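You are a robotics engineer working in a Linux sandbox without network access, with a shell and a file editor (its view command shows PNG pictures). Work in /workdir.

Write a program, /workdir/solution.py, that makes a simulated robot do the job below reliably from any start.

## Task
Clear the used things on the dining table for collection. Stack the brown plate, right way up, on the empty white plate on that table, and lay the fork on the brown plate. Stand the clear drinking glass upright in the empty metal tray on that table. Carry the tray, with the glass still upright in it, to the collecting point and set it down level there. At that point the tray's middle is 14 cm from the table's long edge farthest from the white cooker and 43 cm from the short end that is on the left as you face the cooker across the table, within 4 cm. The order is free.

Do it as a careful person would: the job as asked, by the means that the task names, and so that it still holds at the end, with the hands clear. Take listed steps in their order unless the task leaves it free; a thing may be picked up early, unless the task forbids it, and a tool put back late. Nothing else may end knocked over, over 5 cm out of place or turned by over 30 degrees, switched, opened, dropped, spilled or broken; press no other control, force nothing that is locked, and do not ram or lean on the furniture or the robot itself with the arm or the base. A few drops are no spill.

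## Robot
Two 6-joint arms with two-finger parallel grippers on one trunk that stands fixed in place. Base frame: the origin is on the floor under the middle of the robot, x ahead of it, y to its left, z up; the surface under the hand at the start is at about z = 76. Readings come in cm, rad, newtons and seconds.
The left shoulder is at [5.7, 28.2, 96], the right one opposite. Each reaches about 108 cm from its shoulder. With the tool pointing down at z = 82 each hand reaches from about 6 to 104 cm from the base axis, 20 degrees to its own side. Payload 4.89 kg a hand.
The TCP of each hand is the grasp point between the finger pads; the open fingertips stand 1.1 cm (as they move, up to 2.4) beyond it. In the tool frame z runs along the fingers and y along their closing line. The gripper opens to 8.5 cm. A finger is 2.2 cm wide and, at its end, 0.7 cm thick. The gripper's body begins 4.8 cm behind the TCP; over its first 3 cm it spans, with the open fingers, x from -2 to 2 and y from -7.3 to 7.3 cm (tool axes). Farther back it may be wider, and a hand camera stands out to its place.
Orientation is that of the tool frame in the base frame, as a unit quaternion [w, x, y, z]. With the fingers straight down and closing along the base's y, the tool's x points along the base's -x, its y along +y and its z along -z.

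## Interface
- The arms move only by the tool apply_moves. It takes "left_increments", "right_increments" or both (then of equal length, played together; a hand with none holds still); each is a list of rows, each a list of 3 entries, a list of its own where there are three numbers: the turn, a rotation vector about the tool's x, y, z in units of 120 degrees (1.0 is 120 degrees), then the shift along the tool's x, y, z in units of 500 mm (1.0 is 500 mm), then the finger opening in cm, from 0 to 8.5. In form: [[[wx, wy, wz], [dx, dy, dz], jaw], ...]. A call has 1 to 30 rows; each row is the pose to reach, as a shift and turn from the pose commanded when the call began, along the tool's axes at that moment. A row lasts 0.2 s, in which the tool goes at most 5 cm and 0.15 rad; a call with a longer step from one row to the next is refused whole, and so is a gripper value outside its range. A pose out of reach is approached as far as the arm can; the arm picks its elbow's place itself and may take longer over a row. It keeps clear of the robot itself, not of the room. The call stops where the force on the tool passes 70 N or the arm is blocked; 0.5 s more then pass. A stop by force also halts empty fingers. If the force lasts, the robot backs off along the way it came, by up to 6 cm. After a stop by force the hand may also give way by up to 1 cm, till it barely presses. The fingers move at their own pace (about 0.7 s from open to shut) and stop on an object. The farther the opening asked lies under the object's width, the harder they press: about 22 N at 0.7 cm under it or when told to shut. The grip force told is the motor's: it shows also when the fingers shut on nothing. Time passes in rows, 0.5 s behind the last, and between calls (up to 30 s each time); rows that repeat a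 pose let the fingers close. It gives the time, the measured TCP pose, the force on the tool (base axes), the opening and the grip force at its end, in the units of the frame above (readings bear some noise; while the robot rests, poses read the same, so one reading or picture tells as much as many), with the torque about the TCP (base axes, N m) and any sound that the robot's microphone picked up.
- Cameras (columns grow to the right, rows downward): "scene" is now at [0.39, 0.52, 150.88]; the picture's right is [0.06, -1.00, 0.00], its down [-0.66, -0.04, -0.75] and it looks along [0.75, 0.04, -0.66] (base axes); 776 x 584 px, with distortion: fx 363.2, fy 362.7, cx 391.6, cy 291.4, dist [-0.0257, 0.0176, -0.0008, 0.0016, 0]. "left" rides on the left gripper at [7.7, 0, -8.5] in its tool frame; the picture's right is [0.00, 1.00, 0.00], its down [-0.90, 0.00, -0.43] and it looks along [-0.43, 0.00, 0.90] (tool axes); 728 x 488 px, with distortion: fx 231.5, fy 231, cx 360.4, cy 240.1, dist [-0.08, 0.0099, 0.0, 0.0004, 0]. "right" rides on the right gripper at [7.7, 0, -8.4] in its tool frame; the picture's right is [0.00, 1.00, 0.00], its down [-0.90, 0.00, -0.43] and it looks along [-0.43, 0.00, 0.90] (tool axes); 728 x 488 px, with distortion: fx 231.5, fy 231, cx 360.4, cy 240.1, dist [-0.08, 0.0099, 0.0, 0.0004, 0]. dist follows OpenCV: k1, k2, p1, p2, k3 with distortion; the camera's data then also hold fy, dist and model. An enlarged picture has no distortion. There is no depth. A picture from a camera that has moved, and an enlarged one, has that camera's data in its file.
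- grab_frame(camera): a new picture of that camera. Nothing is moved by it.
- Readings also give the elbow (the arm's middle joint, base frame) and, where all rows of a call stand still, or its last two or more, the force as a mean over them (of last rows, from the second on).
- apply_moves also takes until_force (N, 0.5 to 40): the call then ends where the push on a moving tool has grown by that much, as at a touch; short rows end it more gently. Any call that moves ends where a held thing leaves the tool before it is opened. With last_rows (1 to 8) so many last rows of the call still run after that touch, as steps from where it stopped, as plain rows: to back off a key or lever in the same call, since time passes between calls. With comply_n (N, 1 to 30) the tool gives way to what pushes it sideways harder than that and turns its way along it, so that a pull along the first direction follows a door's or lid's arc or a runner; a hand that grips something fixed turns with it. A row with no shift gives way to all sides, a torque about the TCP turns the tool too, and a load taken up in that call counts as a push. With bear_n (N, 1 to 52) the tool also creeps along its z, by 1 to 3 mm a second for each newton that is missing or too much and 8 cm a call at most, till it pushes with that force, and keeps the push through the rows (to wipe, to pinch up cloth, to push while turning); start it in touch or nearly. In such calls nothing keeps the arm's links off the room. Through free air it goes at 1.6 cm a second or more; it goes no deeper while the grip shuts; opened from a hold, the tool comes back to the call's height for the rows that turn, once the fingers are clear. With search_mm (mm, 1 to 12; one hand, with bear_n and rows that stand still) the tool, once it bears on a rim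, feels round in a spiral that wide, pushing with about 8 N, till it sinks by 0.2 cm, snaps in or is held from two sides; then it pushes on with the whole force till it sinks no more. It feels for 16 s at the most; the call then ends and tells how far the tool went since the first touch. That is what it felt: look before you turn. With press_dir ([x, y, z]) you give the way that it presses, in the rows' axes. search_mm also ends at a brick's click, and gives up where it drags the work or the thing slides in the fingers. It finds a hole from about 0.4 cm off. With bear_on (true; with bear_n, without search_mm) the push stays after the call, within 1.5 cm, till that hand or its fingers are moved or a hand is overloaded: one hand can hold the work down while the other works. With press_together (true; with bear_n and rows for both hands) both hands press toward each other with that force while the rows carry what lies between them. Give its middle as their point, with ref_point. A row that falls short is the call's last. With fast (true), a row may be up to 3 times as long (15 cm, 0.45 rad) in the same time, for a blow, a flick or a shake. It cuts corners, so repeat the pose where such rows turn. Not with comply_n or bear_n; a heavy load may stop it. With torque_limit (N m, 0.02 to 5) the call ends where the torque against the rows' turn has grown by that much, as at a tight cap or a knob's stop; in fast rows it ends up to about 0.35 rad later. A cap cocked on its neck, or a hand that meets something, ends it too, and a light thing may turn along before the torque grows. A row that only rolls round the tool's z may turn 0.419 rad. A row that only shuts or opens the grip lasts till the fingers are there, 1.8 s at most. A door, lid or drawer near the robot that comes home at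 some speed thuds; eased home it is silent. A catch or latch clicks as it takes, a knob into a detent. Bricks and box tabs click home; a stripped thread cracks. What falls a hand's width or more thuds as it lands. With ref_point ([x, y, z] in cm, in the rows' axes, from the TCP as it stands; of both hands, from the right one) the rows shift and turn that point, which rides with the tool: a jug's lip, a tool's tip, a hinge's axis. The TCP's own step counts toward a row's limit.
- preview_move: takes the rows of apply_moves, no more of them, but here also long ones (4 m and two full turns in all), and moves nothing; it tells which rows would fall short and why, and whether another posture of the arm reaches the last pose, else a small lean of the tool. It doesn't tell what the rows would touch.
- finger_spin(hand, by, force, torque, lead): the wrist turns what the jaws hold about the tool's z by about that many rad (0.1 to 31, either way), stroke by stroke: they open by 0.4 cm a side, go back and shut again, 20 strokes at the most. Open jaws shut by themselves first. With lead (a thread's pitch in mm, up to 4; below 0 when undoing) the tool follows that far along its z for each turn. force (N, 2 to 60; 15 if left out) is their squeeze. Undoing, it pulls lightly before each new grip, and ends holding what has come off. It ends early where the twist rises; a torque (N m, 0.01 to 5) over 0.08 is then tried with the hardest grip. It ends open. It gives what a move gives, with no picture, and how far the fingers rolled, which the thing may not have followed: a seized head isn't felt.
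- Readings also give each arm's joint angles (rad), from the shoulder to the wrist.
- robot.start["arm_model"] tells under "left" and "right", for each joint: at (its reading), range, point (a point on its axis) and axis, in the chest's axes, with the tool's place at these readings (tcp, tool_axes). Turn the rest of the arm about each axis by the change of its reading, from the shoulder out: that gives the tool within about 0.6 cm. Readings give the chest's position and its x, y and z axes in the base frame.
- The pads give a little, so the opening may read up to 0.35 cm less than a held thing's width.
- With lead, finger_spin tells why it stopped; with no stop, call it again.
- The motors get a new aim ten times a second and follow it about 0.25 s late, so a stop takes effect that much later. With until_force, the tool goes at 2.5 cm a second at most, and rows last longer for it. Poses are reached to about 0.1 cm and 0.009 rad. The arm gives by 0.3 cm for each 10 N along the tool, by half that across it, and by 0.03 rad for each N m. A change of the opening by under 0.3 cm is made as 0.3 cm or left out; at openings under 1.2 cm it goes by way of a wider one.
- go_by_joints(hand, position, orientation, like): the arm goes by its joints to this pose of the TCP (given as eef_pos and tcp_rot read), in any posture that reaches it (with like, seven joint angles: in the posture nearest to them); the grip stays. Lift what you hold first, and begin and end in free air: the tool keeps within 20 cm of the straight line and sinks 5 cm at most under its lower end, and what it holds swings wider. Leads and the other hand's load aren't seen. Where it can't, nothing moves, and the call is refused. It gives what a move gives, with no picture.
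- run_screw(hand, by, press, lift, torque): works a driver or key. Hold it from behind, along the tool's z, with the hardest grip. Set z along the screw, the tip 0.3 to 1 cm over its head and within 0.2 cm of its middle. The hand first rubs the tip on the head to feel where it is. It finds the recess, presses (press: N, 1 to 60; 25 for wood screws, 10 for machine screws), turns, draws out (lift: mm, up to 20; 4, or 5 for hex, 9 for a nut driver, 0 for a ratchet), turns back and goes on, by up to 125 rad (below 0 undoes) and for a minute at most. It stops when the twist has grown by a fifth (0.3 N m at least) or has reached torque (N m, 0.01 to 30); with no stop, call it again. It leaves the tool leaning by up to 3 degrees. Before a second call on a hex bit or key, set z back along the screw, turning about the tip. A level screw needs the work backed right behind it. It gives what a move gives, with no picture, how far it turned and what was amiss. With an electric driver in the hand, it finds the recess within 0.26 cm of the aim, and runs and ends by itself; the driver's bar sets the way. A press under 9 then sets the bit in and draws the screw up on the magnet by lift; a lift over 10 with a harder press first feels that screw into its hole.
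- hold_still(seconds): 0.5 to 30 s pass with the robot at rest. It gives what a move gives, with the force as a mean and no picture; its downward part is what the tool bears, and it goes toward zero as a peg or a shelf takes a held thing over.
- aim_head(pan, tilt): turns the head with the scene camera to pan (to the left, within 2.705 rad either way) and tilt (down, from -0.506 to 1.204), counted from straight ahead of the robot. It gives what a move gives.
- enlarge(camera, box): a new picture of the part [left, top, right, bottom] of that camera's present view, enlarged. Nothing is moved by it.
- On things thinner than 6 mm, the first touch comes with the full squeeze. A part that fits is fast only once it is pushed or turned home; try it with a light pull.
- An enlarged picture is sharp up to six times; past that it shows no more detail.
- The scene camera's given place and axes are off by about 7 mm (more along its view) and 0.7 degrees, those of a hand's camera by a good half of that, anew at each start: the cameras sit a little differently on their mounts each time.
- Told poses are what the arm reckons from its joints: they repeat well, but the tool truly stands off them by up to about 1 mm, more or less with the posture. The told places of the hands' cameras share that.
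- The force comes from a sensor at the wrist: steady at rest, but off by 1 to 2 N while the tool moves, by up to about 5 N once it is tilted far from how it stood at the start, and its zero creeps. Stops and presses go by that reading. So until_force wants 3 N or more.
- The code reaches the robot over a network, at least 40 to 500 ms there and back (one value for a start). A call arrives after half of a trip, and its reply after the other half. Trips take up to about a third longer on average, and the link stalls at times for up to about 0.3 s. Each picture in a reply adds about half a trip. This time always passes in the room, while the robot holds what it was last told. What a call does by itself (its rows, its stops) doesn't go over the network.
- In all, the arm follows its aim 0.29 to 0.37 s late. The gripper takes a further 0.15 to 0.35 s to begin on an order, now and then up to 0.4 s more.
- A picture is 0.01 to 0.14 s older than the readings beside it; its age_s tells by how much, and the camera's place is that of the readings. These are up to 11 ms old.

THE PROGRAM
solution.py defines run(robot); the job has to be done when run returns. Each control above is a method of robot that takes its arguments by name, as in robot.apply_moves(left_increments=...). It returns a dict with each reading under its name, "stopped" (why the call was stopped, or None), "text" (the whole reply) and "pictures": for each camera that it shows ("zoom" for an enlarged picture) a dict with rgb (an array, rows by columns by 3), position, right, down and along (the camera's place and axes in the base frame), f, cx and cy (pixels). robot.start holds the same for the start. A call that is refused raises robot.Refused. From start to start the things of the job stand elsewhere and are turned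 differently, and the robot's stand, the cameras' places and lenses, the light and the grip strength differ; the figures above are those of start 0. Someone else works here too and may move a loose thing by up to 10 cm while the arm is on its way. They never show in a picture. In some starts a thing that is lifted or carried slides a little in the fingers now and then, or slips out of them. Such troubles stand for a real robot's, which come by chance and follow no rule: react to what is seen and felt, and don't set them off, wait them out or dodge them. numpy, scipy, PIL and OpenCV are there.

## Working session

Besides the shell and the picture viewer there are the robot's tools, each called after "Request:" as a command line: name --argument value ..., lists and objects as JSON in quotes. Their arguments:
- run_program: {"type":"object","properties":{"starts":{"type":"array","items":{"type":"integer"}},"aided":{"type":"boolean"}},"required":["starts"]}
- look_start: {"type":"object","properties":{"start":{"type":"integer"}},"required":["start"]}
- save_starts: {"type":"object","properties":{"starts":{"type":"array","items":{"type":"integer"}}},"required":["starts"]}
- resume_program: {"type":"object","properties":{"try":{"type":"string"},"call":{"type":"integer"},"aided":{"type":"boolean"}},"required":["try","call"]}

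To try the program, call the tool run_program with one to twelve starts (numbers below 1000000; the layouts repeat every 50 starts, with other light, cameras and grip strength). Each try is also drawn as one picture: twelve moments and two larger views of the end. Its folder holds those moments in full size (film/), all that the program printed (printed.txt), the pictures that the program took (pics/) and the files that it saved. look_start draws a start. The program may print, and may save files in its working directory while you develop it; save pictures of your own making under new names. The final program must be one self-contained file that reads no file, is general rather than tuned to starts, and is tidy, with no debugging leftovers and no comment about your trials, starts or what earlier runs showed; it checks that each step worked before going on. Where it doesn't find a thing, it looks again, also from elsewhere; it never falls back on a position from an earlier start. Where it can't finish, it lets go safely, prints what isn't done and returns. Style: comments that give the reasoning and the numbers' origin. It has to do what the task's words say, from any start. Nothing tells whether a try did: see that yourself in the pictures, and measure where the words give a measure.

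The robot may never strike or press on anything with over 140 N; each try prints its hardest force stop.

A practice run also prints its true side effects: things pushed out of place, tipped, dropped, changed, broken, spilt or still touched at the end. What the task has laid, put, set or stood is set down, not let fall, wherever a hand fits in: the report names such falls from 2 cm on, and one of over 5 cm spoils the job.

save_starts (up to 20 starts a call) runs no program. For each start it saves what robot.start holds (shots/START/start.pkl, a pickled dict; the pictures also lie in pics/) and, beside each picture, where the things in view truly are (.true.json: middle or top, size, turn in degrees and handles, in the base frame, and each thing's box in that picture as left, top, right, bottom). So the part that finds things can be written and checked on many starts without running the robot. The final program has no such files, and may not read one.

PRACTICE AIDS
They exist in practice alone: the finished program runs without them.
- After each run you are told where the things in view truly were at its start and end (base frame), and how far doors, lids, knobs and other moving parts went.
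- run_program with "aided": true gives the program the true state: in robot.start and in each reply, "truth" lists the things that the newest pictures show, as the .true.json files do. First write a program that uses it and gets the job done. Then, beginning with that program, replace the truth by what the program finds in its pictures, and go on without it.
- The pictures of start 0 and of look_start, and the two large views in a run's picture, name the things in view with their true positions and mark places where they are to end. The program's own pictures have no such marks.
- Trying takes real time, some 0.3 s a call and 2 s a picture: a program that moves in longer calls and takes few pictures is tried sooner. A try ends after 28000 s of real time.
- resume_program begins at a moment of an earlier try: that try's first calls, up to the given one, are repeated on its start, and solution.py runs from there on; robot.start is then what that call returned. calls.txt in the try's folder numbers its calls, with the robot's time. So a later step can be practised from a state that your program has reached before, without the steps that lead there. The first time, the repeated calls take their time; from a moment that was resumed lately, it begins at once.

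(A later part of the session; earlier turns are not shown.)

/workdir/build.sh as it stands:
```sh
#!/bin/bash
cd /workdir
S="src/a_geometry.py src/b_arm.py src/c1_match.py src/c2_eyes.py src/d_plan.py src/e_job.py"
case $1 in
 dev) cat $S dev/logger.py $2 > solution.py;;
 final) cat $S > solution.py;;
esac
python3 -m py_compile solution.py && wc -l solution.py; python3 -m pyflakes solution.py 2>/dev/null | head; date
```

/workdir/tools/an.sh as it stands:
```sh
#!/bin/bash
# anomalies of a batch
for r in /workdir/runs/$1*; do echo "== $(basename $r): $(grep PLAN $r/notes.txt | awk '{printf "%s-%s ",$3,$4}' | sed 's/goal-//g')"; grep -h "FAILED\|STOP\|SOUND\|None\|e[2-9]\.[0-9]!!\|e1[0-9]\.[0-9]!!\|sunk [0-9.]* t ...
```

Request:
run_program --starts '[633,634,635,639,640,643,649,609,612,614,616,618]'

```text
start 633: the program ran to its end; ended at 465 s after 210 calls; force stops 1, the hardest at 70 N; side effects: none; picture: runs/062_start633/film.png
truly, at the start (base frame, cm): plate middle [65.8, 23.9, 77.4], turned 174.0 degrees; plate middle [91.0, 26.0, 77.4], turned -90.0 degrees; fork middle [70.7, 0.9, 76.4], turned 174.0 degrees; glass middle [90.4, -0.9, 80.7], turned -167.0 degrees; baking tin middle [75.6, -24.0, 78.3], turned 106.0 degrees; dinner place top [70.0, 30.0, 76.0], turned -90.0 degrees; mug middle [90.8, 42.5, 80.6], turned -60.0 degrees
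truly, at the end (base frame, cm): plate middle [91.5, 26.1, 78.3], turned -170.0 degrees; plate middle [91.1, 25.9, 77.4], turned -90.0 degrees; fork middle [91.1, 26.0, 79.3], turned 180.0 degrees; glass middle [66.9, 21.9, 81.1], turned 118.0 degrees; baking tin middle [67.0, 21.9, 78.2], turned 89.0 degrees; dinner place top [70.0, 30.0, 76.0], turned -90.0 degrees; green napkin middle [70.3, -48.0, 76.1], its own corners [[56.6, -37.5, 76.1], [59.7, -61.2, 76.1], [83.6, -57.5, 76.1], [79.4, -34.8, 76.2]], 100% lying open
truly, parts that move: egg box lid turns from 0 (shut) to 150 (open) degrees: -0 at the start, -0 to -0 on the way, -0 at the end
Done.

start 634: the program ran to its end; ended at 452 s after 194 calls; force stops 0; side effects: none; picture: runs/062_start634/film.png
truly, at the start (base frame, cm): plate middle [64.5, 23.7, 77.4], turned -108.0 degrees; plate middle [91.0, 26.0, 77.4], turned -90.0 degrees; fork middle [69.0, -1.1, 76.4], turned -90.0 degrees; glass middle [76.9, -6.0, 80.7], turned 33.0 degrees; baking tin middle [69.4, -33.3, 78.3], turned 174.0 degrees; dinner place top [70.0, 30.0, 76.0], turned -90.0 degrees; green napkin middle [70.2, -48.1, 76.1], its own corners [[56.3, -37.5, 76.1], [59.2, -61.2, 76.1], [83.2, -58.5, 76.1], [80.3, -34.8, 76.6]], 100% lying open; bowl middle [99.0, -50.0, 79.1], turned -90.0 degrees
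truly, at the end (base frame, cm): plate middle [90.7, 26.0, 78.3], turned -97.0 degrees; plate middle [91.0, 26.0, 77.4], turned -90.0 degrees; fork middle [90.6, 25.9, 79.2], turned -60.0 degrees; glass middle [67.0, 22.1, 81.1], turned 47.0 degrees; baking tin middle [67.2, 22.1, 78.2], turned -90.0 degrees; dinner place top [70.0, 30.0, 76.0], turned -90.0 degrees; green napkin middle [70.3, -48.2, 76.1], its own corners [[56.8, -37.4, 76.1], [59.4, -61.1, 76.1], [83.3, -58.2, 76.1], [80.0, -35.7, 76.6]], 100% lying open
truly, parts that move: egg box lid turns from 0 (shut) to 150 (open) degrees: -0 at the start, -0 to -0 on the way, -0 at the end
Done.

start 635: the program ran to its end; ended at 370 s after 162 calls; force stops 0; side effects: none; picture: runs/062_start635/film.png
truly, at the start (base frame, cm): plate middle [60.0, 11.0, 77.4], turned -90.0 degrees; plate middle [86.0, 21.0, 77.4], turned -90.0 degrees; fork middle [72.0, -4.8, 76.4], turned -171.0 degrees; glass middle [86.0, 4.5, 80.7], turned 3.0 degrees; baking tin middle [72.8, -32.9, 78.3], turned 98.0 degrees; dinner place top [65.0, 25.0, 76.0], turned -90.0 degrees; green napkin middle [65.2, -53.1, 76.1], its own corners [[51.3, -42.4, 76.1], [54.2, -66.2, 76.1], [78.2, -63.5, 76.1], [75.3, -39.8, 76.6]], 100% lying open
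truly, at the end (base frame, cm): plate middle [85.8, 20.8, 78.3], turned -61.0 degrees; plate middle [86.0, 21.0, 77.4], turned -90.0 degrees; fork middle [85.6, 20.7, 79.3], turned -180.0 degrees; glass middle [62.4, 17.2, 81.1], turned 15.0 degrees; baking tin middle [62.1, 17.5, 78.2], turned 90.0 degrees; dinner place top [65.0, 25.0, 76.0], turned -90.0 degrees; green napkin middle [65.2, -53.2, 76.1], its own corners [[51.6, -42.4, 76.1], [54.4, -66.1, 76.1], [78.3, -62.9, 76.1], [74.7, -40.9, 77.7]], 100% lying open; mug middle [85.8, 37.5, 80.6], turned -60.0 degrees
truly, parts that move: egg box lid turns from 0 (shut) to 150 (open) degrees: -0 at the start, -0 to -0 on the way, -0 at the end
Done.

start 639: the program ran to its end; ended at 350 s after 163 calls; force stops 0; side effects: none; picture: runs/062_start639/film.png
truly, at the start (base frame, cm): plate middle [58.4, 29.2, 77.4], turned 114.0 degrees; plate middle [86.0, 31.0, 77.4], turned -90.0 degrees; fork middle [68.7, 2.1, 76.4], turned 13.0 degrees; glass middle [87.1, 5.6, 80.7], turned 133.0 degrees; baking tin middle [73.6, -24.5, 78.3], turned 85.0 degrees; dinner place top [65.0, 35.0, 76.0], turned -90.0 degrees; mug middle [85.8, 47.5, 80.6], turned -60.0 degrees; green napkin middle [65.2, -43.1, 76.1], its own corners [[51.3, -32.4, 76.1], [54.2, -56.2, 76.1], [78.2, -53.5, 76.1], [75.3, -29.8, 76.6]], 100% lying open
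truly, at the end (base frame, cm): plate middle [85.8, 31.2, 78.3], turned 141.0 degrees; plate middle [86.0, 31.0, 77.4], turned -90.0 degrees; fork middle [85.6, 31.2, 79.2], turned 0.0 degrees; glass middle [62.2, 26.9, 81.1], turned 82.0 degrees; baking tin middle [62.3, 26.8, 78.2], turned 90.0 degrees; dinner place top [65.0, 35.0, 76.0], turned -90.0 degrees; green napkin middle [65.0, -42.8, 76.1], its own corners [[51.3, -32.5, 76.1], [54.6, -56.1, 76.1], [78.4, -52.3, 76.1], [74.3, -30.0, 76.6]], 100% lying open; mug middle [85.8, 47.5, 80.6], turned -60.0 degrees
truly, parts that move: egg box lid turns from 0 (shut) to 150 (open) degrees: -0 at the start, -0 to -0 on the way, -0 at the end
Done.

start 640: the program ran to its end; ended at 344 s after 163 calls; force stops 0; side effects: none; picture: runs/062_start640/film.png
truly, at the start (base frame, cm): plate middle [67.2, 24.4, 77.4], turned -87.0 degrees; plate middle [91.0, 26.0, 77.4], turned -90.0 degrees; fork middle [69.1, -1.9, 76.4], turned 175.0 degrees; glass middle [87.9, 8.1, 80.7], turned 111.0 degrees; baking tin middle [75.8, -29.2, 78.3], turned 108.0 degrees; dinner place top [70.0, 30.0, 76.0], turned -90.0 degrees; mug middle [90.8, 42.5, 80.6], turned -60.0 degrees; green napkin middle [70.2, -48.1, 76.1], its own corners [[56.3, -37.5, 76.1], [59.2, -61.2, 76.1], [83.2, -58.5, 76.1], [80.3, -34.8, 76.6]], 100% lying open
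truly, at the end (base frame, cm): plate middle [90.7, 26.1, 78.3], turned -74.0 degrees; plate middle [91.0, 26.0, 77.4], turned -90.0 degrees; fork middle [90.7, 26.3, 79.3], turned 165.0 degrees; glass middle [67.3, 22.1, 81.1], turned 41.0 degrees; baking tin middle [67.1, 21.8, 78.2], turned 90.0 degrees; dinner place top [70.0, 30.0, 76.0], turned -90.0 degrees; green napkin middle [70.1, -48.0, 76.1], its own corners [[56.4, -37.4, 76.1], [59.5, -61.1, 76.1], [83.4, -57.8, 76.1], [79.6, -35.1, 76.6]], 100% lying open
Done.

start 643: the program ran to its end; ended at 417 s after 183 calls; force stops 0; side effects: none; picture: runs/062_start643/film.png
truly, at the start (base frame, cm): plate middle [61.9, 9.5, 77.4], turned 97.0 degrees; plate middle [91.0, 21.0, 77.4], turned -90.0 degrees; fork middle [67.0, -8.2, 76.4], turned 167.0 degrees; glass middle [88.8, -7.9, 80.7], turned -156.0 degrees; baking tin middle [72.0, -37.8, 78.3], turned -161.0 degrees; dinner place top [70.0, 25.0, 76.0], turned -90.0 degrees; green napkin middle [70.2, -53.1, 76.1], its own corners [[56.3, -42.5, 76.1], [59.2, -66.2, 76.1], [83.2, -63.5, 76.1], [80.3, -39.8, 76.6]], 100% lying open; mug middle [90.8, 37.5, 80.6], turned -60.0 degrees
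truly, at the end (base frame, cm): plate middle [90.6, 20.7, 78.3], turned 112.0 degrees; plate middle [91.0, 21.0, 77.4], turned -90.0 degrees; fork middle [90.1, 20.3, 79.3], turned 165.0 degrees; glass middle [66.4, 16.7, 81.1], turned -148.0 degrees; baking tin middle [66.7, 16.8, 78.2], turned -91.0 degrees; dinner place top [70.0, 25.0, 76.0], turned -90.0 degrees; green napkin middle [70.1, -52.9, 76.1], its own corners [[56.2, -42.6, 76.1], [59.8, -66.2, 76.1], [83.6, -62.3, 76.1], [79.4, -40.2, 76.6]], 100% lying open
truly, parts that move: egg box lid turns from 0 (shut) to 150 (open) degrees: -0 at the start, -0 to -0 on the way, -0 at the end
Done.

start 649: the program ran to its end; ended at 567 s after 235 calls; force stops 0; side effects: none; picture: runs/062_start649/film.png
truly, at the start (base frame, cm): plate middle [60.0, 11.0, 77.4], turned -90.0 degrees; plate middle [86.0, 21.0, 77.4], turned -90.0 degrees; fork middle [67.7, -9.6, 76.4], turned -126.0 degrees; glass middle [89.0, -16.7, 80.7], turned -97.0 degrees; baking tin middle [75.1, -34.7, 78.3], turned -176.0 degrees; dinner place top [65.0, 25.0, 76.0], turned -90.0 degrees; mug middle [85.8, 37.5, 80.6], turned -60.0 degrees; green napkin middle [65.2, -53.1, 76.1], its own corners [[51.3, -42.4, 76.1], [54.2, -66.2, 76.1], [78.2, -63.5, 76.1], [75.3, -39.8, 76.6]], 100% lying open
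truly, at the end (base frame, cm): plate middle [85.6, 20.8, 78.3], turned -61.0 degrees; plate middle [86.0, 21.0, 77.4], turned -90.0 degrees; fork middle [85.2, 20.4, 79.2], turned -135.0 degrees; glass middle [62.0, 17.9, 81.1], turned -78.0 degrees; baking tin middle [62.4, 16.8, 78.2], turned -90.0 degrees; dinner place top [65.0, 25.0, 76.0], turned -90.0 degrees; green napkin middle [65.1, -53.1, 76.1], its own corners [[51.2, -42.6, 76.1], [54.6, -66.3, 76.1], [78.5, -62.7, 76.1], [74.3, -41.5, 78.4]], 100% lying open; mug middle [85.8, 37.5, 80.6], turned -60.0 degrees
truly, parts that move: egg box lid turns from 0 (shut) to 150 (open) degrees: -0 at the start, -0 to -0 on the way, -0 at the end
Done.

start 609: the program ran to its end; ended at 251 s after 110 calls; force stops 0; side effects: none; picture: runs/062_start609/film.png
truly, at the start (base frame, cm): plate middle [59.2, 13.8, 77.4], turned -109.0 degrees; plate middle [86.0, 26.0, 77.4], turned -90.0 degrees; fork middle [79.5, -3.9, 76.4], turned 6.0 degrees; glass middle [76.8, -11.4, 80.7], turned 168.0 degrees; baking tin middle [58.0, -24.5, 78.3], turned 81.0 degrees; dinner place top [65.0, 30.0, 76.0], turned -90.0 degrees; mug middle [85.8, 42.5, 80.6], turned -60.0 degrees
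truly, at the end (base frame, cm): plate middle [85.8, 26.9, 78.4], turned -77.0 degrees; plate middle [85.9, 25.9, 77.4], turned -89.0 degrees; fork middle [86.2, 27.0, 79.4], turned 0.0 degrees; glass middle [62.5, 21.9, 81.1], turned 172.0 degrees; baking tin middle [62.4, 22.0, 78.2], turned 90.0 degrees; dinner place top [65.0, 30.0, 76.0], turned -90.0 degrees; green napkin middle [65.2, -48.1, 76.1], its own corners [[51.3, -37.4, 76.1], [54.2, -61.2, 76.1], [78.2, -58.5, 76.1], [75.3, -34.8, 76.6]], 100% lying open; mug middle [85.8, 42.5, 80.6], turned -60.0 degrees
Done.

start 612: the program ran to its end; ended at 293 s after 125 calls; force stops 0; side effects: none; picture: runs/062_start612/film.png
truly, at the start (base frame, cm): plate middle [65.0, 21.0, 77.4], turned -90.0 degrees; plate middle [91.0, 31.0, 77.4], turned -90.0 degrees; fork middle [81.2, -2.5, 76.4], turned -104.0 degrees; glass middle [92.8, -7.4, 80.7], turned -65.0 degrees; baking tin middle [64.3, -14.5, 78.2], turned -80.0 degrees; dinner place top [70.0, 35.0, 76.0], turned -90.0 degrees
truly, at the end (base frame, cm): plate middle [90.7, 30.9, 78.3], turned -78.0 degrees; plate middle [91.0, 31.0, 77.4], turned -90.0 degrees; fork middle [90.5, 30.7, 79.3], turned -60.0 degrees; glass middle [68.2, 27.3, 81.1], turned -80.0 degrees; baking tin middle [66.7, 27.0, 78.2], turned -91.0 degrees; dinner place top [70.0, 35.0, 76.0], turned -90.0 degrees; green napkin middle [70.2, -43.1, 76.1], its own corners [[56.3, -32.4, 76.1], [59.2, -56.2, 76.1], [83.2, -53.5, 76.1], [80.3, -29.8, 76.6]], 100% lying open
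Done.

start 614: the program ran to its end; ended at 248 s after 119 calls; force stops 0; side effects: none; picture: runs/062_start614/film.png
truly, at the start (base frame, cm): plate middle [60.0, 21.0, 77.4], turned -90.0 degrees; plate middle [86.0, 31.0, 77.4], turned -90.0 degrees; fork middle [67.8, 1.5, 76.4], turned 6.0 degrees; glass middle [85.4, -16.0, 80.7], turned 174.0 degrees; baking tin middle [62.0, -20.0, 78.3], turned -90.0 degrees; dinner place top [65.0, 35.0, 76.0], turned -90.0 degrees; mug middle [85.8, 47.5, 80.6], turned -60.0 degrees; green napkin middle [65.2, -43.1, 76.1], its own corners [[51.3, -32.4, 76.1], [54.2, -56.2, 76.1], [78.2, -53.5, 76.1], [75.3, -29.8, 76.6]], 100% lying open
truly, at the end (base frame, cm): plate middle [85.8, 30.9, 78.3], turned -62.0 degrees; plate middle [86.0, 31.0, 77.4], turned -90.0 degrees; fork middle [85.6, 30.9, 79.3], turned 0.0 degrees; glass middle [61.7, 26.7, 81.1], turned 174.0 degrees; baking tin middle [62.1, 26.8, 78.2], turned -90.0 degrees; dinner place top [65.0, 35.0, 76.0], turned -90.0 degrees; green napkin middle [65.2, -43.1, 76.1], its own corners [[51.3, -32.4, 76.1], [54.2, -56.2, 76.1], [78.2, -53.5, 76.1], [75.3, -29.8, 76.6]], 100% lying open; mug middle [85.8, 47.5, 80.6], turned -60.0 degrees
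Done.

start 616: the program ran to its end; ended at 218 s after 110 calls; force stops 0; side effects: none; picture: runs/062_start616/film.png
truly, at the start (base frame, cm): plate middle [60.0, 21.0, 77.4], turned -90.0 degrees; plate middle [86.0, 31.0, 77.4], turned -90.0 degrees; fork middle [66.2, -0.2, 76.4], turned -21.0 degrees; glass middle [84.6, -1.9, 80.7], turned -29.0 degrees; baking tin middle [61.8, -24.1, 78.3], turned 17.0 degrees; dinner place top [65.0, 35.0, 76.0], turned -90.0 degrees; green napkin middle [65.2, -43.1, 76.1], its own corners [[51.3, -32.5, 76.0], [54.2, -56.2, 76.1], [78.2, -53.5, 76.1], [75.3, -29.8, 76.6]], 100% lying open; bowl middle [94.0, -45.0, 79.1], turned -90.0 degrees; milk jug middle [106.1, -25.1, 83.5], turned -120.0 degrees
truly, at the end (base frame, cm): plate middle [85.7, 30.9, 78.3], turned -61.0 degrees; plate middle [86.0, 31.0, 77.4], turned -90.0 degrees; fork middle [85.7, 30.6, 79.3], turned -15.0 degrees; glass middle [62.2, 27.3, 81.1], turned 50.0 degrees; baking tin middle [62.1, 27.0, 78.2], turned 90.0 degrees; dinner place top [65.0, 35.0, 76.0], turned -90.0 degrees; green napkin middle [65.2, -43.1, 76.1], its own corners [[51.3, -32.4, 76.1], [54.2, -56.2, 76.1], [78.2, -53.5, 76.1], [75.3, -29.8, 76.6]], 100% lying open; mug middle [85.8, 47.5, 80.6], turned -60.0 degrees
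Done.

start 618: the program ran to its end; ended at 237 s after 110 calls; force stops 0; side effects: none; picture: runs/062_start618/film.png
truly, at the start (base frame, cm): plate middle [53.2, 12.0, 77.4], turned -5.0 degrees; plate middle [81.0, 21.0, 77.4], turned -90.0 degrees; fork middle [58.0, -8.7, 76.4], turned 179.0 degrees; glass middle [79.2, -16.5, 80.7], turned 155.0 degrees; baking tin middle [60.9, -26.0, 78.2], turned -93.0 degrees; dinner place top [60.0, 25.0, 76.0], turned -90.0 degrees; green napkin middle [60.2, -53.1, 76.1], its own corners [[46.3, -42.4, 76.1], [49.2, -66.2, 76.1], [73.2, -63.5, 76.1], [70.3, -39.8, 76.6]], 100% lying open; mug middle [80.8, 37.5, 80.6], turned -60.0 degrees
truly, at the end (base frame, cm): plate middle [80.7, 20.7, 78.3], turned 22.0 degrees; plate middle [81.0, 21.0, 77.4], turned -90.0 degrees; fork middle [80.2, 20.7, 79.2], turned 165.0 degrees; glass middle [56.9, 17.0, 81.1], turned 158.0 degrees; baking tin middle [57.0, 16.9, 78.2], turned -90.0 degrees; dinner place top [60.0, 25.0, 76.0], turned -90.0 degrees; green napkin middle [60.2, -53.1, 76.1], its own corners [[46.3, -42.4, 76.1], [49.2, -66.2, 76.1], [73.2, -63.5, 76.1], [70.3, -39.8, 76.6]], 100% lying open; mug middle [80.8, 37.5, 80.6], turned -60.0 degrees
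Done.
```

View /workdir/runs/062_start633/film.png

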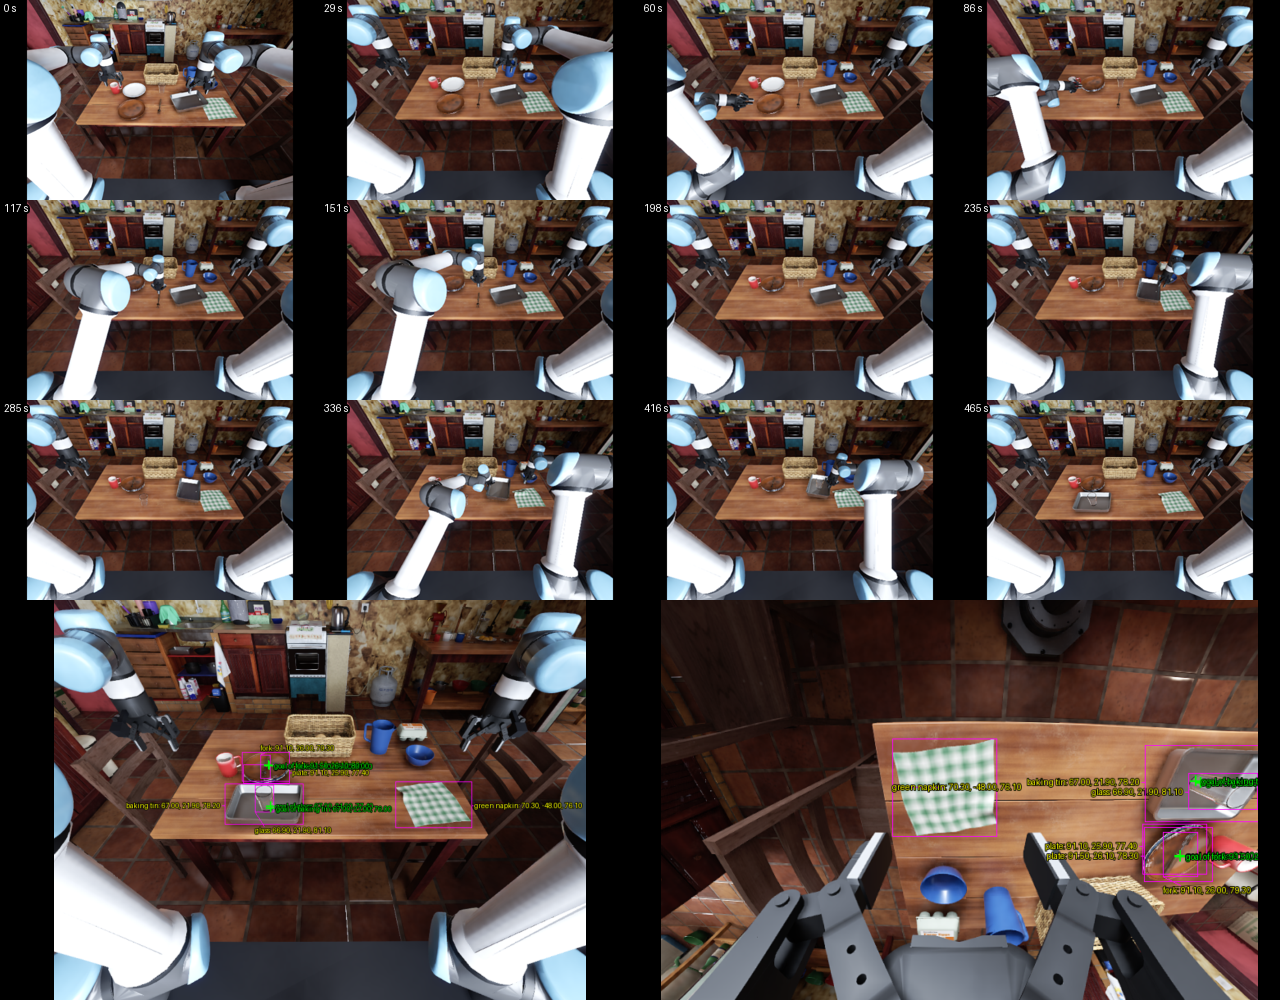

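```bash
cd /workdir; awk '{printf "%s:%s:%s  ", $1,$2,substr($4,1,5); for(i=5;i<=NF;i++) printf "%s ", $i; if (NR%8==0) print ""}' runs/062_start633/calls.txt; echo; ls runs/062_start633/pics | head -150 | tr '\n' ' '; ls runs/062_start633/film; cat tools/ss.py; cat dev/logger.py | head -80
```

```text
1:2.2:apply  2:4.7:apply  3:5.8:aim_h  4:9.6:apply  5:9.7:grab_  6:13.5:apply  7:13.5:grab_  8:17.3:apply  
9:17.4:grab_  10:21.2:apply  11:24.9:apply  12:25.0:grab_  13:28.8:apply  14:28.8:grab_  15:32.6:apply  16:32.7:grab_  
17:36.5:apply  18:36.5:grab_  19:36.6:enlar  20:36.7:enlar  21:36.8:enlar  22:47.4:apply  23:47.5:enlar  24:48.9:apply  
25:48.9:grab_  26:49.0:enlar  27:49.1:enlar  28:49.2:enlar  29:60.3:apply  30:64.4:apply  31:64.5:enlar  32:67.8:apply  
33:70.1:apply  34:72.1:apply  35:74.6:apply  36:74.7:enlar  37:74.8:enlar  38:77.3:apply  39:77.4:enlar  40:77.5:enlar  
41:80.0:apply  42:82.2:apply  43:83.9:apply  44:86.0:apply  45:87.8:apply  46:90.9:apply  47:91.0:grab_  48:91.1:enlar  
49:91.2:enlar  50:91.3:enlar  51:102.3:apply  52:106.2:apply  53:106.3:enlar  54:110.2:apply  55:112.6:apply  56:114.5:apply  
57:116.6:apply  58:118.4:apply  59:122.0:apply  60:122.1:grab_  61:122.2:enlar  62:122.3:enlar  63:122.4:enlar  64:134.2:apply  
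65:138.2:apply  66:138.2:enlar  67:142.3:apply  68:144.8:apply  69:146.5:apply  70:148.8:apply  71:150.6:apply  72:154.1:apply  
73:154.2:grab_  74:154.3:enlar  75:154.4:enlar  76:154.5:enlar  77:165.8:apply  78:170.0:apply  79:170.0:enlar  80:174.0:apply  
81:176.3:apply  82:178.1:apply  83:181.4:apply  84:181.5:enlar  85:183.8:apply  86:183.9:enlar  87:185.8:apply  88:188.0:apply  
89:190.1:apply  90:192.5:apply  91:194.2:apply  92:197.6:apply  93:197.6:grab_  94:197.8:enlar  95:197.9:enlar  96:198.0:enlar  
97:210.2:apply  98:214.3:apply  99:214.4:enlar  100:218.3:apply  101:220.9:apply  102:222.5:apply  103:223.5:apply  104:227.8:apply  
105:228.8:apply  106:230.0:apply  107:232.2:apply  108:234.7:apply  109:236.4:apply  110:239.2:apply  111:239.2:grab_  112:239.4:enlar  
113:239.5:enlar  114:239.6:enlar  115:255.0:apply  116:258.9:apply  117:259.0:enlar  118:262.5:apply  119:264.8:apply  120:266.4:apply  
121:267.3:apply  122:267.4:grab_  123:271.1:apply  124:271.2:grab_  125:272.8:apply  126:274.9:apply  127:277.1:apply  128:279.6:apply  
129:281.3:apply  130:285.5:apply  131:285.6:grab_  132:285.7:enlar  133:285.8:enlar  134:285.9:enlar  135:297.4:apply  136:301.5:apply  
137:301.6:enlar  138:305.5:apply  139:307.8:apply  140:308.8:apply  141:311.5:apply  142:315.5:apply  143:317.2:apply  144:319.2:apply  
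145:323.7:apply  146:328.8:apply  147:331.3:apply  148:333.1:apply  149:334.5:apply  150:336.2:apply  151:339.0:apply  152:341.1:apply  
153:343.7:apply  154:345.4:apply  155:349.9:apply  156:349.9:grab_  157:350.0:enlar  158:350.1:enlar  159:350.2:enlar  160:362.5:apply  
161:366.4:apply  162:366.5:enlar  163:370.2:apply  164:372.5:apply  165:374.1:apply  166:377.0:apply  167:377.1:grab_  168:377.2:enlar  
169:380.6:apply  170:380.7:grab_  171:380.8:enlar  172:382.3:apply  173:384.4:apply  174:386.6:apply  175:389.1:apply  176:390.9:apply  
177:394.0:apply  178:394.1:grab_  179:394.2:enlar  180:394.3:enlar  181:394.4:enlar  182:403.9:apply  183:407.8:apply  184:407.9:enlar  
185:411.6:apply  186:414.0:apply  187:415.7:apply  188:416.7:apply  189:422.8:apply  190:424.6:apply  191:426.5:apply  192:428.7:apply  
193:431.2:apply  194:432.9:apply  195:437.5:apply  196:437.6:grab_  197:437.7:enlar  198:437.8:enlar  199:437.9:enlar  200:447.3:apply  
201:451.3:apply  202:451.3:enlar  203:453.5:apply  204:459.7:apply  205:461.4:apply  206:464.8:apply  207:464.8:grab_  208:464.9:enlar  
209:465.0:enlar  210:465.1:enlar  
000_left.json 000_left.png 000_right.json 000_right.png 000_scene.json 000_scene.png 006_left.json 006_left.png 009_left.json 009_left.png 011_left.json 011_left.png 015_right.json 015_right.png 018_right.json 018_right.png 020_right.json 020_right.png 023_scene.json 023_scene.png 024_zoom.json 024_zoom.png 025_zoom.json 025_zoom.png 026_zoom.json 026_zoom.png 029_zoom.json 029_zoom.png 031_scene.json 031_scene.png 032_zoom.json 032_zoom.png 033_zoom.json 033_zoom.png 034_zoom.json 034_zoom.png 038_zoom.json 038_zoom.png 045_zoom.json 045_zoom.png 046_zoom.json 046_zoom.png 048_zoom.json 048_zoom.png 049_zoom.json 049_zoom.png 058_scene.json 058_scene.png 059_zoom.json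 059_zoom.png 060_zoom.json 060_zoom.png 061_zoom.json 061_zoom.png 065_zoom.json 065_zoom.png 074_scene.json 074_scene.png 075_zoom.json 075_zoom.png 076_zoom.json 076_zoom.png 077_zoom.json 077_zoom.png 081_zoom.json 081_zoom.png 090_scene.json 090_scene.png 091_zoom.json 091_zoom.png 092_zoom.json 092_zoom.png 093_zoom.json 093_zoom.png 097_zoom.json 097_zoom.png 103_zoom.json 103_zoom.png 105_zoom.json 105_zoom.png 114_scene.json 114_scene.png 115_zoom.json 115_zoom.png 116_zoom.json 116_zoom.png 117_zoom.json 117_zoom.png 121_zoom.json 121_zoom.png 135_scene.json 135_scene.png 136_zoom.json 136_zoom.png 137_zoom.json 137_zoom.png 138_zoom.json 138_zoom.png 142_zoom.json 142_zoom.png 147_right.json 147_right.png 150_right.json 150_right.png 158_scene.json 158_scene.png 159_zoom.json 159_zoom.png 160_zoom.json 160_zoom.png 161_zoom.json 161_zoom.png 165_zoom.json 165_zoom.png 186_scene.json 186_scene.png 187_zoom.json 187_zoom.png 188_zoom.json 188_zoom.png 189_zoom.json 189_zoom.png 192_zoom.json 192_zoom.png 198_right.json 198_right.png 199_zoom.json 199_zoom.png 201_right.json 201_right.png 202_zoom.json 202_zoom.png 210_scene.json 210_scene.png 211_zoom.json 211_zoom.png 212_zoom.json 212_zoom.png 213_zoom.json 213_zoom.png 216_zoom.json 216_zoom.png 229_scene.json 229_scene.png 230_zoom.json 230_zoom.png 231_zoom.json 231_zoom.png 232_zoom.json 232_zoom.png 00_0s.png
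01_29s.png
02_60s.png
03_86s.png
04_117s.png
05_151s.png
06_198s.png
07_235s.png
08_285s.png
09_336s.png
10_416s.png
11_465s.png
"""Contact sheet of a run's survey pictures."""
import sys,glob
from PIL import Image, ImageDraw
fs=sorted(glob.glob(f'/workdir/runs/{sys.argv[1]}/pics/*_scene.png'))[2:]
w,h=555,285; n=3
o=Image.new('RGB',(w*n,h*((len(fs)+n-1)//n)))
for i,f in enumerate(fs):
    im=Image.open(f).convert('RGB').crop((230,200,600,390)).resize((w,h),Image.LANCZOS)
    ImageDraw.Draw(im).text((5,5),f.split('/')[-1],fill=(255,255,0)); o.paste(im,(w*(i%n),h*(i//n)))
o.save('/tmp/o.png')


import pickle, time
_N=[0]
def _p(*a): print(f'[{_N[0]}]',*a,file=open('notes.txt','a'))
_LOG=[]; _TAG=[None]; _TRUTH={}
_call=Link.call
def _truth(T):
    out={}; pl=[t for t in T if t['name']=='plate']
    for t in T:
        k={'fork':'fork','glass':'glass','baking tin':'tray','green napkin':'napkin','dinner place':'place'}.get(t['name'])
        if k: out[k]=t
    if len(pl)==2: out['brown'],out['white']=pl
    elif pl:
        w=_TRUTH.get('white'); out['white' if w is not None and pl[0]['foot_top_z'][0]<76.2 and np.hypot(*(np.array(pl[0]['centre'][:2])-w['centre'][:2]))<3 else 'brown']=pl[0]
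    _TRUTH.update(out)
def _err(name,pose):
    if pose is None: return 'None'
    s=f'({pose[0,3]:.1f},{pose[1,3]:.1f},{pose[2,3]:.1f}'+(f' y{yaw_of(pose):.0f})' if name in('fork','tray','napkin','corner') else ')')
    t=_TRUTH.get(name)
    if t is not None and 'centre' in t:
        d=pose[:2,3]-t['centre'][:2]; s+=f'e{np.hypot(*d):.1f}'+('!!' if np.hypot(*d)>0.8 else '')
    return s
def _logged(self,control,**kw):
    _N[0]+=1
    try: r=_call(self,control,**kw)
    except Exception as x:
        _p('  REFUSED',control,str(x)[:200]); raise
    e={k:v for k,v in r.items() if k not in('pictures',)}
    e['n']=_N[0]; e['control']=control; e['kw']={k:(v if 'increments' not in k else len(v)) for k,v in kw.items()}
    e['cams']={c:{k:v for k,v in p.items() if k!='rgb'} for c,p in r.get('pictures',{}).items()}
    e['tag']=_TAG[0]
    e['state']={k:v for k,v in self.state.items() if k not in('pictures','truth','text','arm_model')}
    if 'truth' in r and e['cams']: _truth(r['truth'])
    _LOG.append(e); pickle.dump(_LOG,open('log.pkl','wb'))
    if r.get('stopped') and 'as much as was asked' not in r['stopped']: _p('  STOP',r['stopped'][:110])
    if r.get('sound') or r.get('sounds'): _p('  SOUND',r.get('sound'),r.get('sounds'))
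    return r
Link.call=_logged
_SC=[]; _SNAP=[]
_find=find
def find(name,*a,**k):
    r=_find(name,*a,**k); _SC.append((name,r[0])); return r
def _scores(name=None):
    s=' '.join(f'{n[:2]}{v:.2f}' for n,v in _SC); _SC.clear(); return s
def _wrap(cls,name,after):
    f=getattr(cls,name)
    def g(self,*a,**k):
        old=_TAG[0]; _TAG[0]=name+(':'+a[0] if a and isinstance(a[0],str) else ''); t=time.process_time()
        r=f(self,*a,**k); _TAG[0]=old
        after(self,r,time.process_time()-t,*a); return r
    setattr(cls,name,g)
def _w(world): return ' '.join(f'{n}{_err(n,world.get(n))}' for n in(*THINGS,'napkin'))
def _snap(job): _SNAP.append(dict(n=_N[0],world=dict(job.world),error=job.eyes.error,attempts=dict(job.attempts))); pickle.dump(_SNAP,open('snap.pkl','wb'))
_wrap(Eyes,'calibrate',lambda s,r,t,*a:_p('calibrate',f'{t:.0f}s',_scores()))
_wrap(Eyes,'corner',lambda s,r,t,*a:_p('corner',_err('corner',r),_scores()))
_wrap(Eyes,'survey',lambda s,r,t,w:_p('SURVEY',f'{t:.0f}s',_w(w),'|',_scores()))
_wrap(Eyes,'search',lambda s,r,t,h,w:_p(' SEARCH',h,_w(w),'|',_scores()))
_wrap(Eyes,'close',lambda s,r,t,n,w,*a:_p('  close',n,_err(n,r),'' if r is None else f'moved {moved(n,r,w[n]):.1f}',_scores()))
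_wrap(Eyes,'shifted_plate',lambda s,r,t,x:_p('  held',_err('brown',shift(*r)@x),'exp',_err('brown',x),'true z',_TRUTH.get('brown',{}).get('foot_top_z'),_scores()))
_wrap(Eyes,'sunk_glass',lambda s,r,t,h,x:_p(f'  sunk {r:.1f} true',f"{x[2,3]-_TRUTH['glass']['foot_top_z'][0]:.1f}" if 'glass' in _TRUTH else ''))
def _plan(s,r,t,kind,name,*a):
    if not r: return _p(' plan',kind,name,'none',f'{t:.0f}s')
    z=(s.world[name]@r.grip)[:3,2]; _snap(s)
    _p('PLAN',kind,name,r.arm.side,f'lean {np.degrees(np.arccos(-z[2])):.0f} to ({r.goal[0,3]:.1f},{r.goal[1,3]:.1f}) turn {yaw_of(inv(s.world[name])@r.goal):.0f} {t:.0f}s')
_wrap(Job,'plan',_plan)
def _f(a): return f'gap {a.gap:.2f} F {np.round(a.reading("force"),1).tolist()}'
_wrap(Job,'approach',lambda s,r,t,p:r or _p('  approach FAILED'))
_wrap(Job,'take',lambda s,r,t,p:_p('  take',r or 'FAILED',_f(p.arm),f'short {np.linalg.norm((p.arm.pose-s.world[p.name]@p.grip)[:3,3]):.2f}'))
_wrap(Job,'carry',lambda s,r,t,p,way,*a:_p('  carry',r or 'FAILED',_f(p.arm),way and f'h{max(q[2,3] for q in way)-76:.1f}'))
_wrap(Job,'set_down',lambda s,r,t,p:_p('  set_down',r or 'FAILED',_f(p.arm),f'dz {p.arm.pose[2,3]-p.release[2,3]:.2f}'))
_wrap(Job,'pull',lambda s,r,t,p:_p('  pulled',_f(p.arm),f'to go {apart(p.arm.pose,p.goal@p.hold):.1f}'))
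_wrap(Job,'slide',lambda s,r,t,p:_p('  slid'))
_wrap(Job,'travel',lambda s,r,t,*a:r or _p('  travel FAILED'))
_wrap(Job,'let_go',lambda *a:None)
```

```bash
cd /workdir && ./build.sh dev && python3 tools/ss.py 062_start633
```

```text
1641 solution.py
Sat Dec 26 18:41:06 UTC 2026
```

Request:
run_program --starts '[633,649]' --aided true

```text
start 633: the program ran to its end; ended at 349 s after 163 calls; force stops 0; side effects: none; picture: runs/063_start633/film.png
truly, at the start (base frame, cm): plate middle [65.8, 23.9, 77.4], turned 174.0 degrees; plate middle [91.0, 26.0, 77.4], turned -90.0 degrees; fork middle [70.7, 0.9, 76.4], turned 174.0 degrees; glass middle [90.4, -0.9, 80.7], turned -167.0 degrees; baking tin middle [75.6, -24.0, 78.3], turned 106.0 degrees; dinner place top [70.0, 30.0, 76.0], turned -90.0 degrees; mug middle [90.8, 42.5, 80.6], turned -60.0 degrees
truly, at the end (base frame, cm): plate middle [90.6, 25.9, 78.3], turned 170.0 degrees; plate middle [91.0, 26.0, 77.4], turned -90.0 degrees; fork middle [90.2, 26.0, 79.2], turned 166.0 degrees; glass middle [66.9, 21.9, 81.1], turned 117.0 degrees; baking tin middle [67.0, 22.0, 78.2], turned 90.0 degrees; dinner place top [70.0, 30.0, 76.0], turned -90.0 degrees; green napkin middle [70.3, -48.1, 76.1], its own corners [[56.7, -37.2, 76.1], [59.4, -60.9, 76.1], [83.3, -58.1, 76.1], [80.3, -35.5, 76.1]], 100% lying open
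truly, parts that move: egg box lid turns from 0 (shut) to 150 (open) degrees: -0 at the start, -0 to -0 on the way, -0 at the end
Done.

start 649: the program ran to its end; ended at 518 s after 215 calls; force stops 0; side effects: none; picture: runs/063_start649/film.png
truly, at the start (base frame, cm): plate middle [60.0, 11.0, 77.4], turned -90.0 degrees; plate middle [86.0, 21.0, 77.4], turned -90.0 degrees; fork middle [67.7, -9.6, 76.4], turned -126.0 degrees; glass middle [89.0, -16.7, 80.7], turned -97.0 degrees; baking tin middle [75.1, -34.7, 78.3], turned -176.0 degrees; dinner place top [65.0, 25.0, 76.0], turned -90.0 degrees; mug middle [85.8, 37.5, 80.6], turned -60.0 degrees; green napkin middle [65.2, -53.1, 76.1], its own corners [[51.3, -42.4, 76.1], [54.2, -66.2, 76.1], [78.2, -63.5, 76.1], [75.3, -39.8, 76.6]], 100% lying open
truly, at the end (base frame, cm): plate middle [86.2, 21.3, 78.3], turned -57.0 degrees; plate middle [86.0, 21.0, 77.4], turned -90.0 degrees; fork middle [85.8, 20.8, 79.2], turned -135.0 degrees; glass middle [62.3, 16.5, 81.1], turned -68.0 degrees; baking tin middle [62.3, 16.5, 78.2], turned -90.0 degrees; dinner place top [65.0, 25.0, 76.0], turned -90.0 degrees; green napkin middle [65.2, -53.0, 76.0], its own corners [[51.4, -42.5, 76.1], [54.6, -66.2, 76.1], [78.5, -62.7, 76.1], [74.7, -40.3, 76.2]], 100% lying open; mug middle [85.8, 37.5, 80.6], turned -60.0 degrees
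truly, parts that move: egg box lid turns from 0 (shut) to 150 (open) degrees: -0 at the start, -0 to -0 on the way, -0 at the end
Done.
```

```bash
cd /workdir && ./build.sh final && cmp solution.py /tmp/final_060.py && cmp solution.py runs/062_start633/solution.py && echo same; python3 tools/lint.py; tools/an.sh 063; grep -n "pulled\|take" runs/063_start633/notes.txt | cut -c1-140; uptime; ps aux --sort=-%cpu | head -5 | cut -c1-160
```

```text
1566 solution.py
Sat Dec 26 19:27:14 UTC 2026
same
== 063_start633: brown fork seat-tray pull-tray glass tray napkin 
== 063_start649: brown fork seat-tray aside-glass seat-tray pull-tray glass stopover-glass glass tray napkin 
[78]   sunk 1.8 true 2.0
[135]   approach FAILED
[169]   sunk 1.8 true 1.8
6:[33]   take True gap 0.48 F [-3.0, -3.7, 6.2] short 0.36
16:[55]   take True gap 1.40 F [0.3, 0.5, 0.4] short 0.05
25:[75]   take True gap 0.28 F [-0.7, -0.7, 1.3] short 0.06
31:[93]   take True gap 0.31 F [-4.4, 2.6, 3.3] short 0.29
32:[104]   pulled gap 0.28 F [-2.6, 2.5, -2.2] to go 0.1
36:[117]   take True gap 6.75 F [-1.2, -1.3, 1.6] short 0.04
46:[139]   take True gap 0.28 F [1.0, -0.1, 0.8] short 0.08
 19:27:14 up 21:42,  0 users,  load average: 0.07, 0.10, 0.09
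USER       PID %CPU %MEM    VSZ   RSS TTY      STAT START   TIME COMMAND
root     11818  0.4  0.0      0     0 ?        I    11:23   2:04 [kdamond.0]
root         1  0.4  0.3  66140 14020 ?        S<Ll Dec25   5:24 /process_api --firecracker-init --addr 0.0.0.0:2024 --max-ws-buffer-size 32768 --block-local-co
root        15  0.0  0.0      0     0 ?        I    Dec25   0:13 [rcu_preempt]
```

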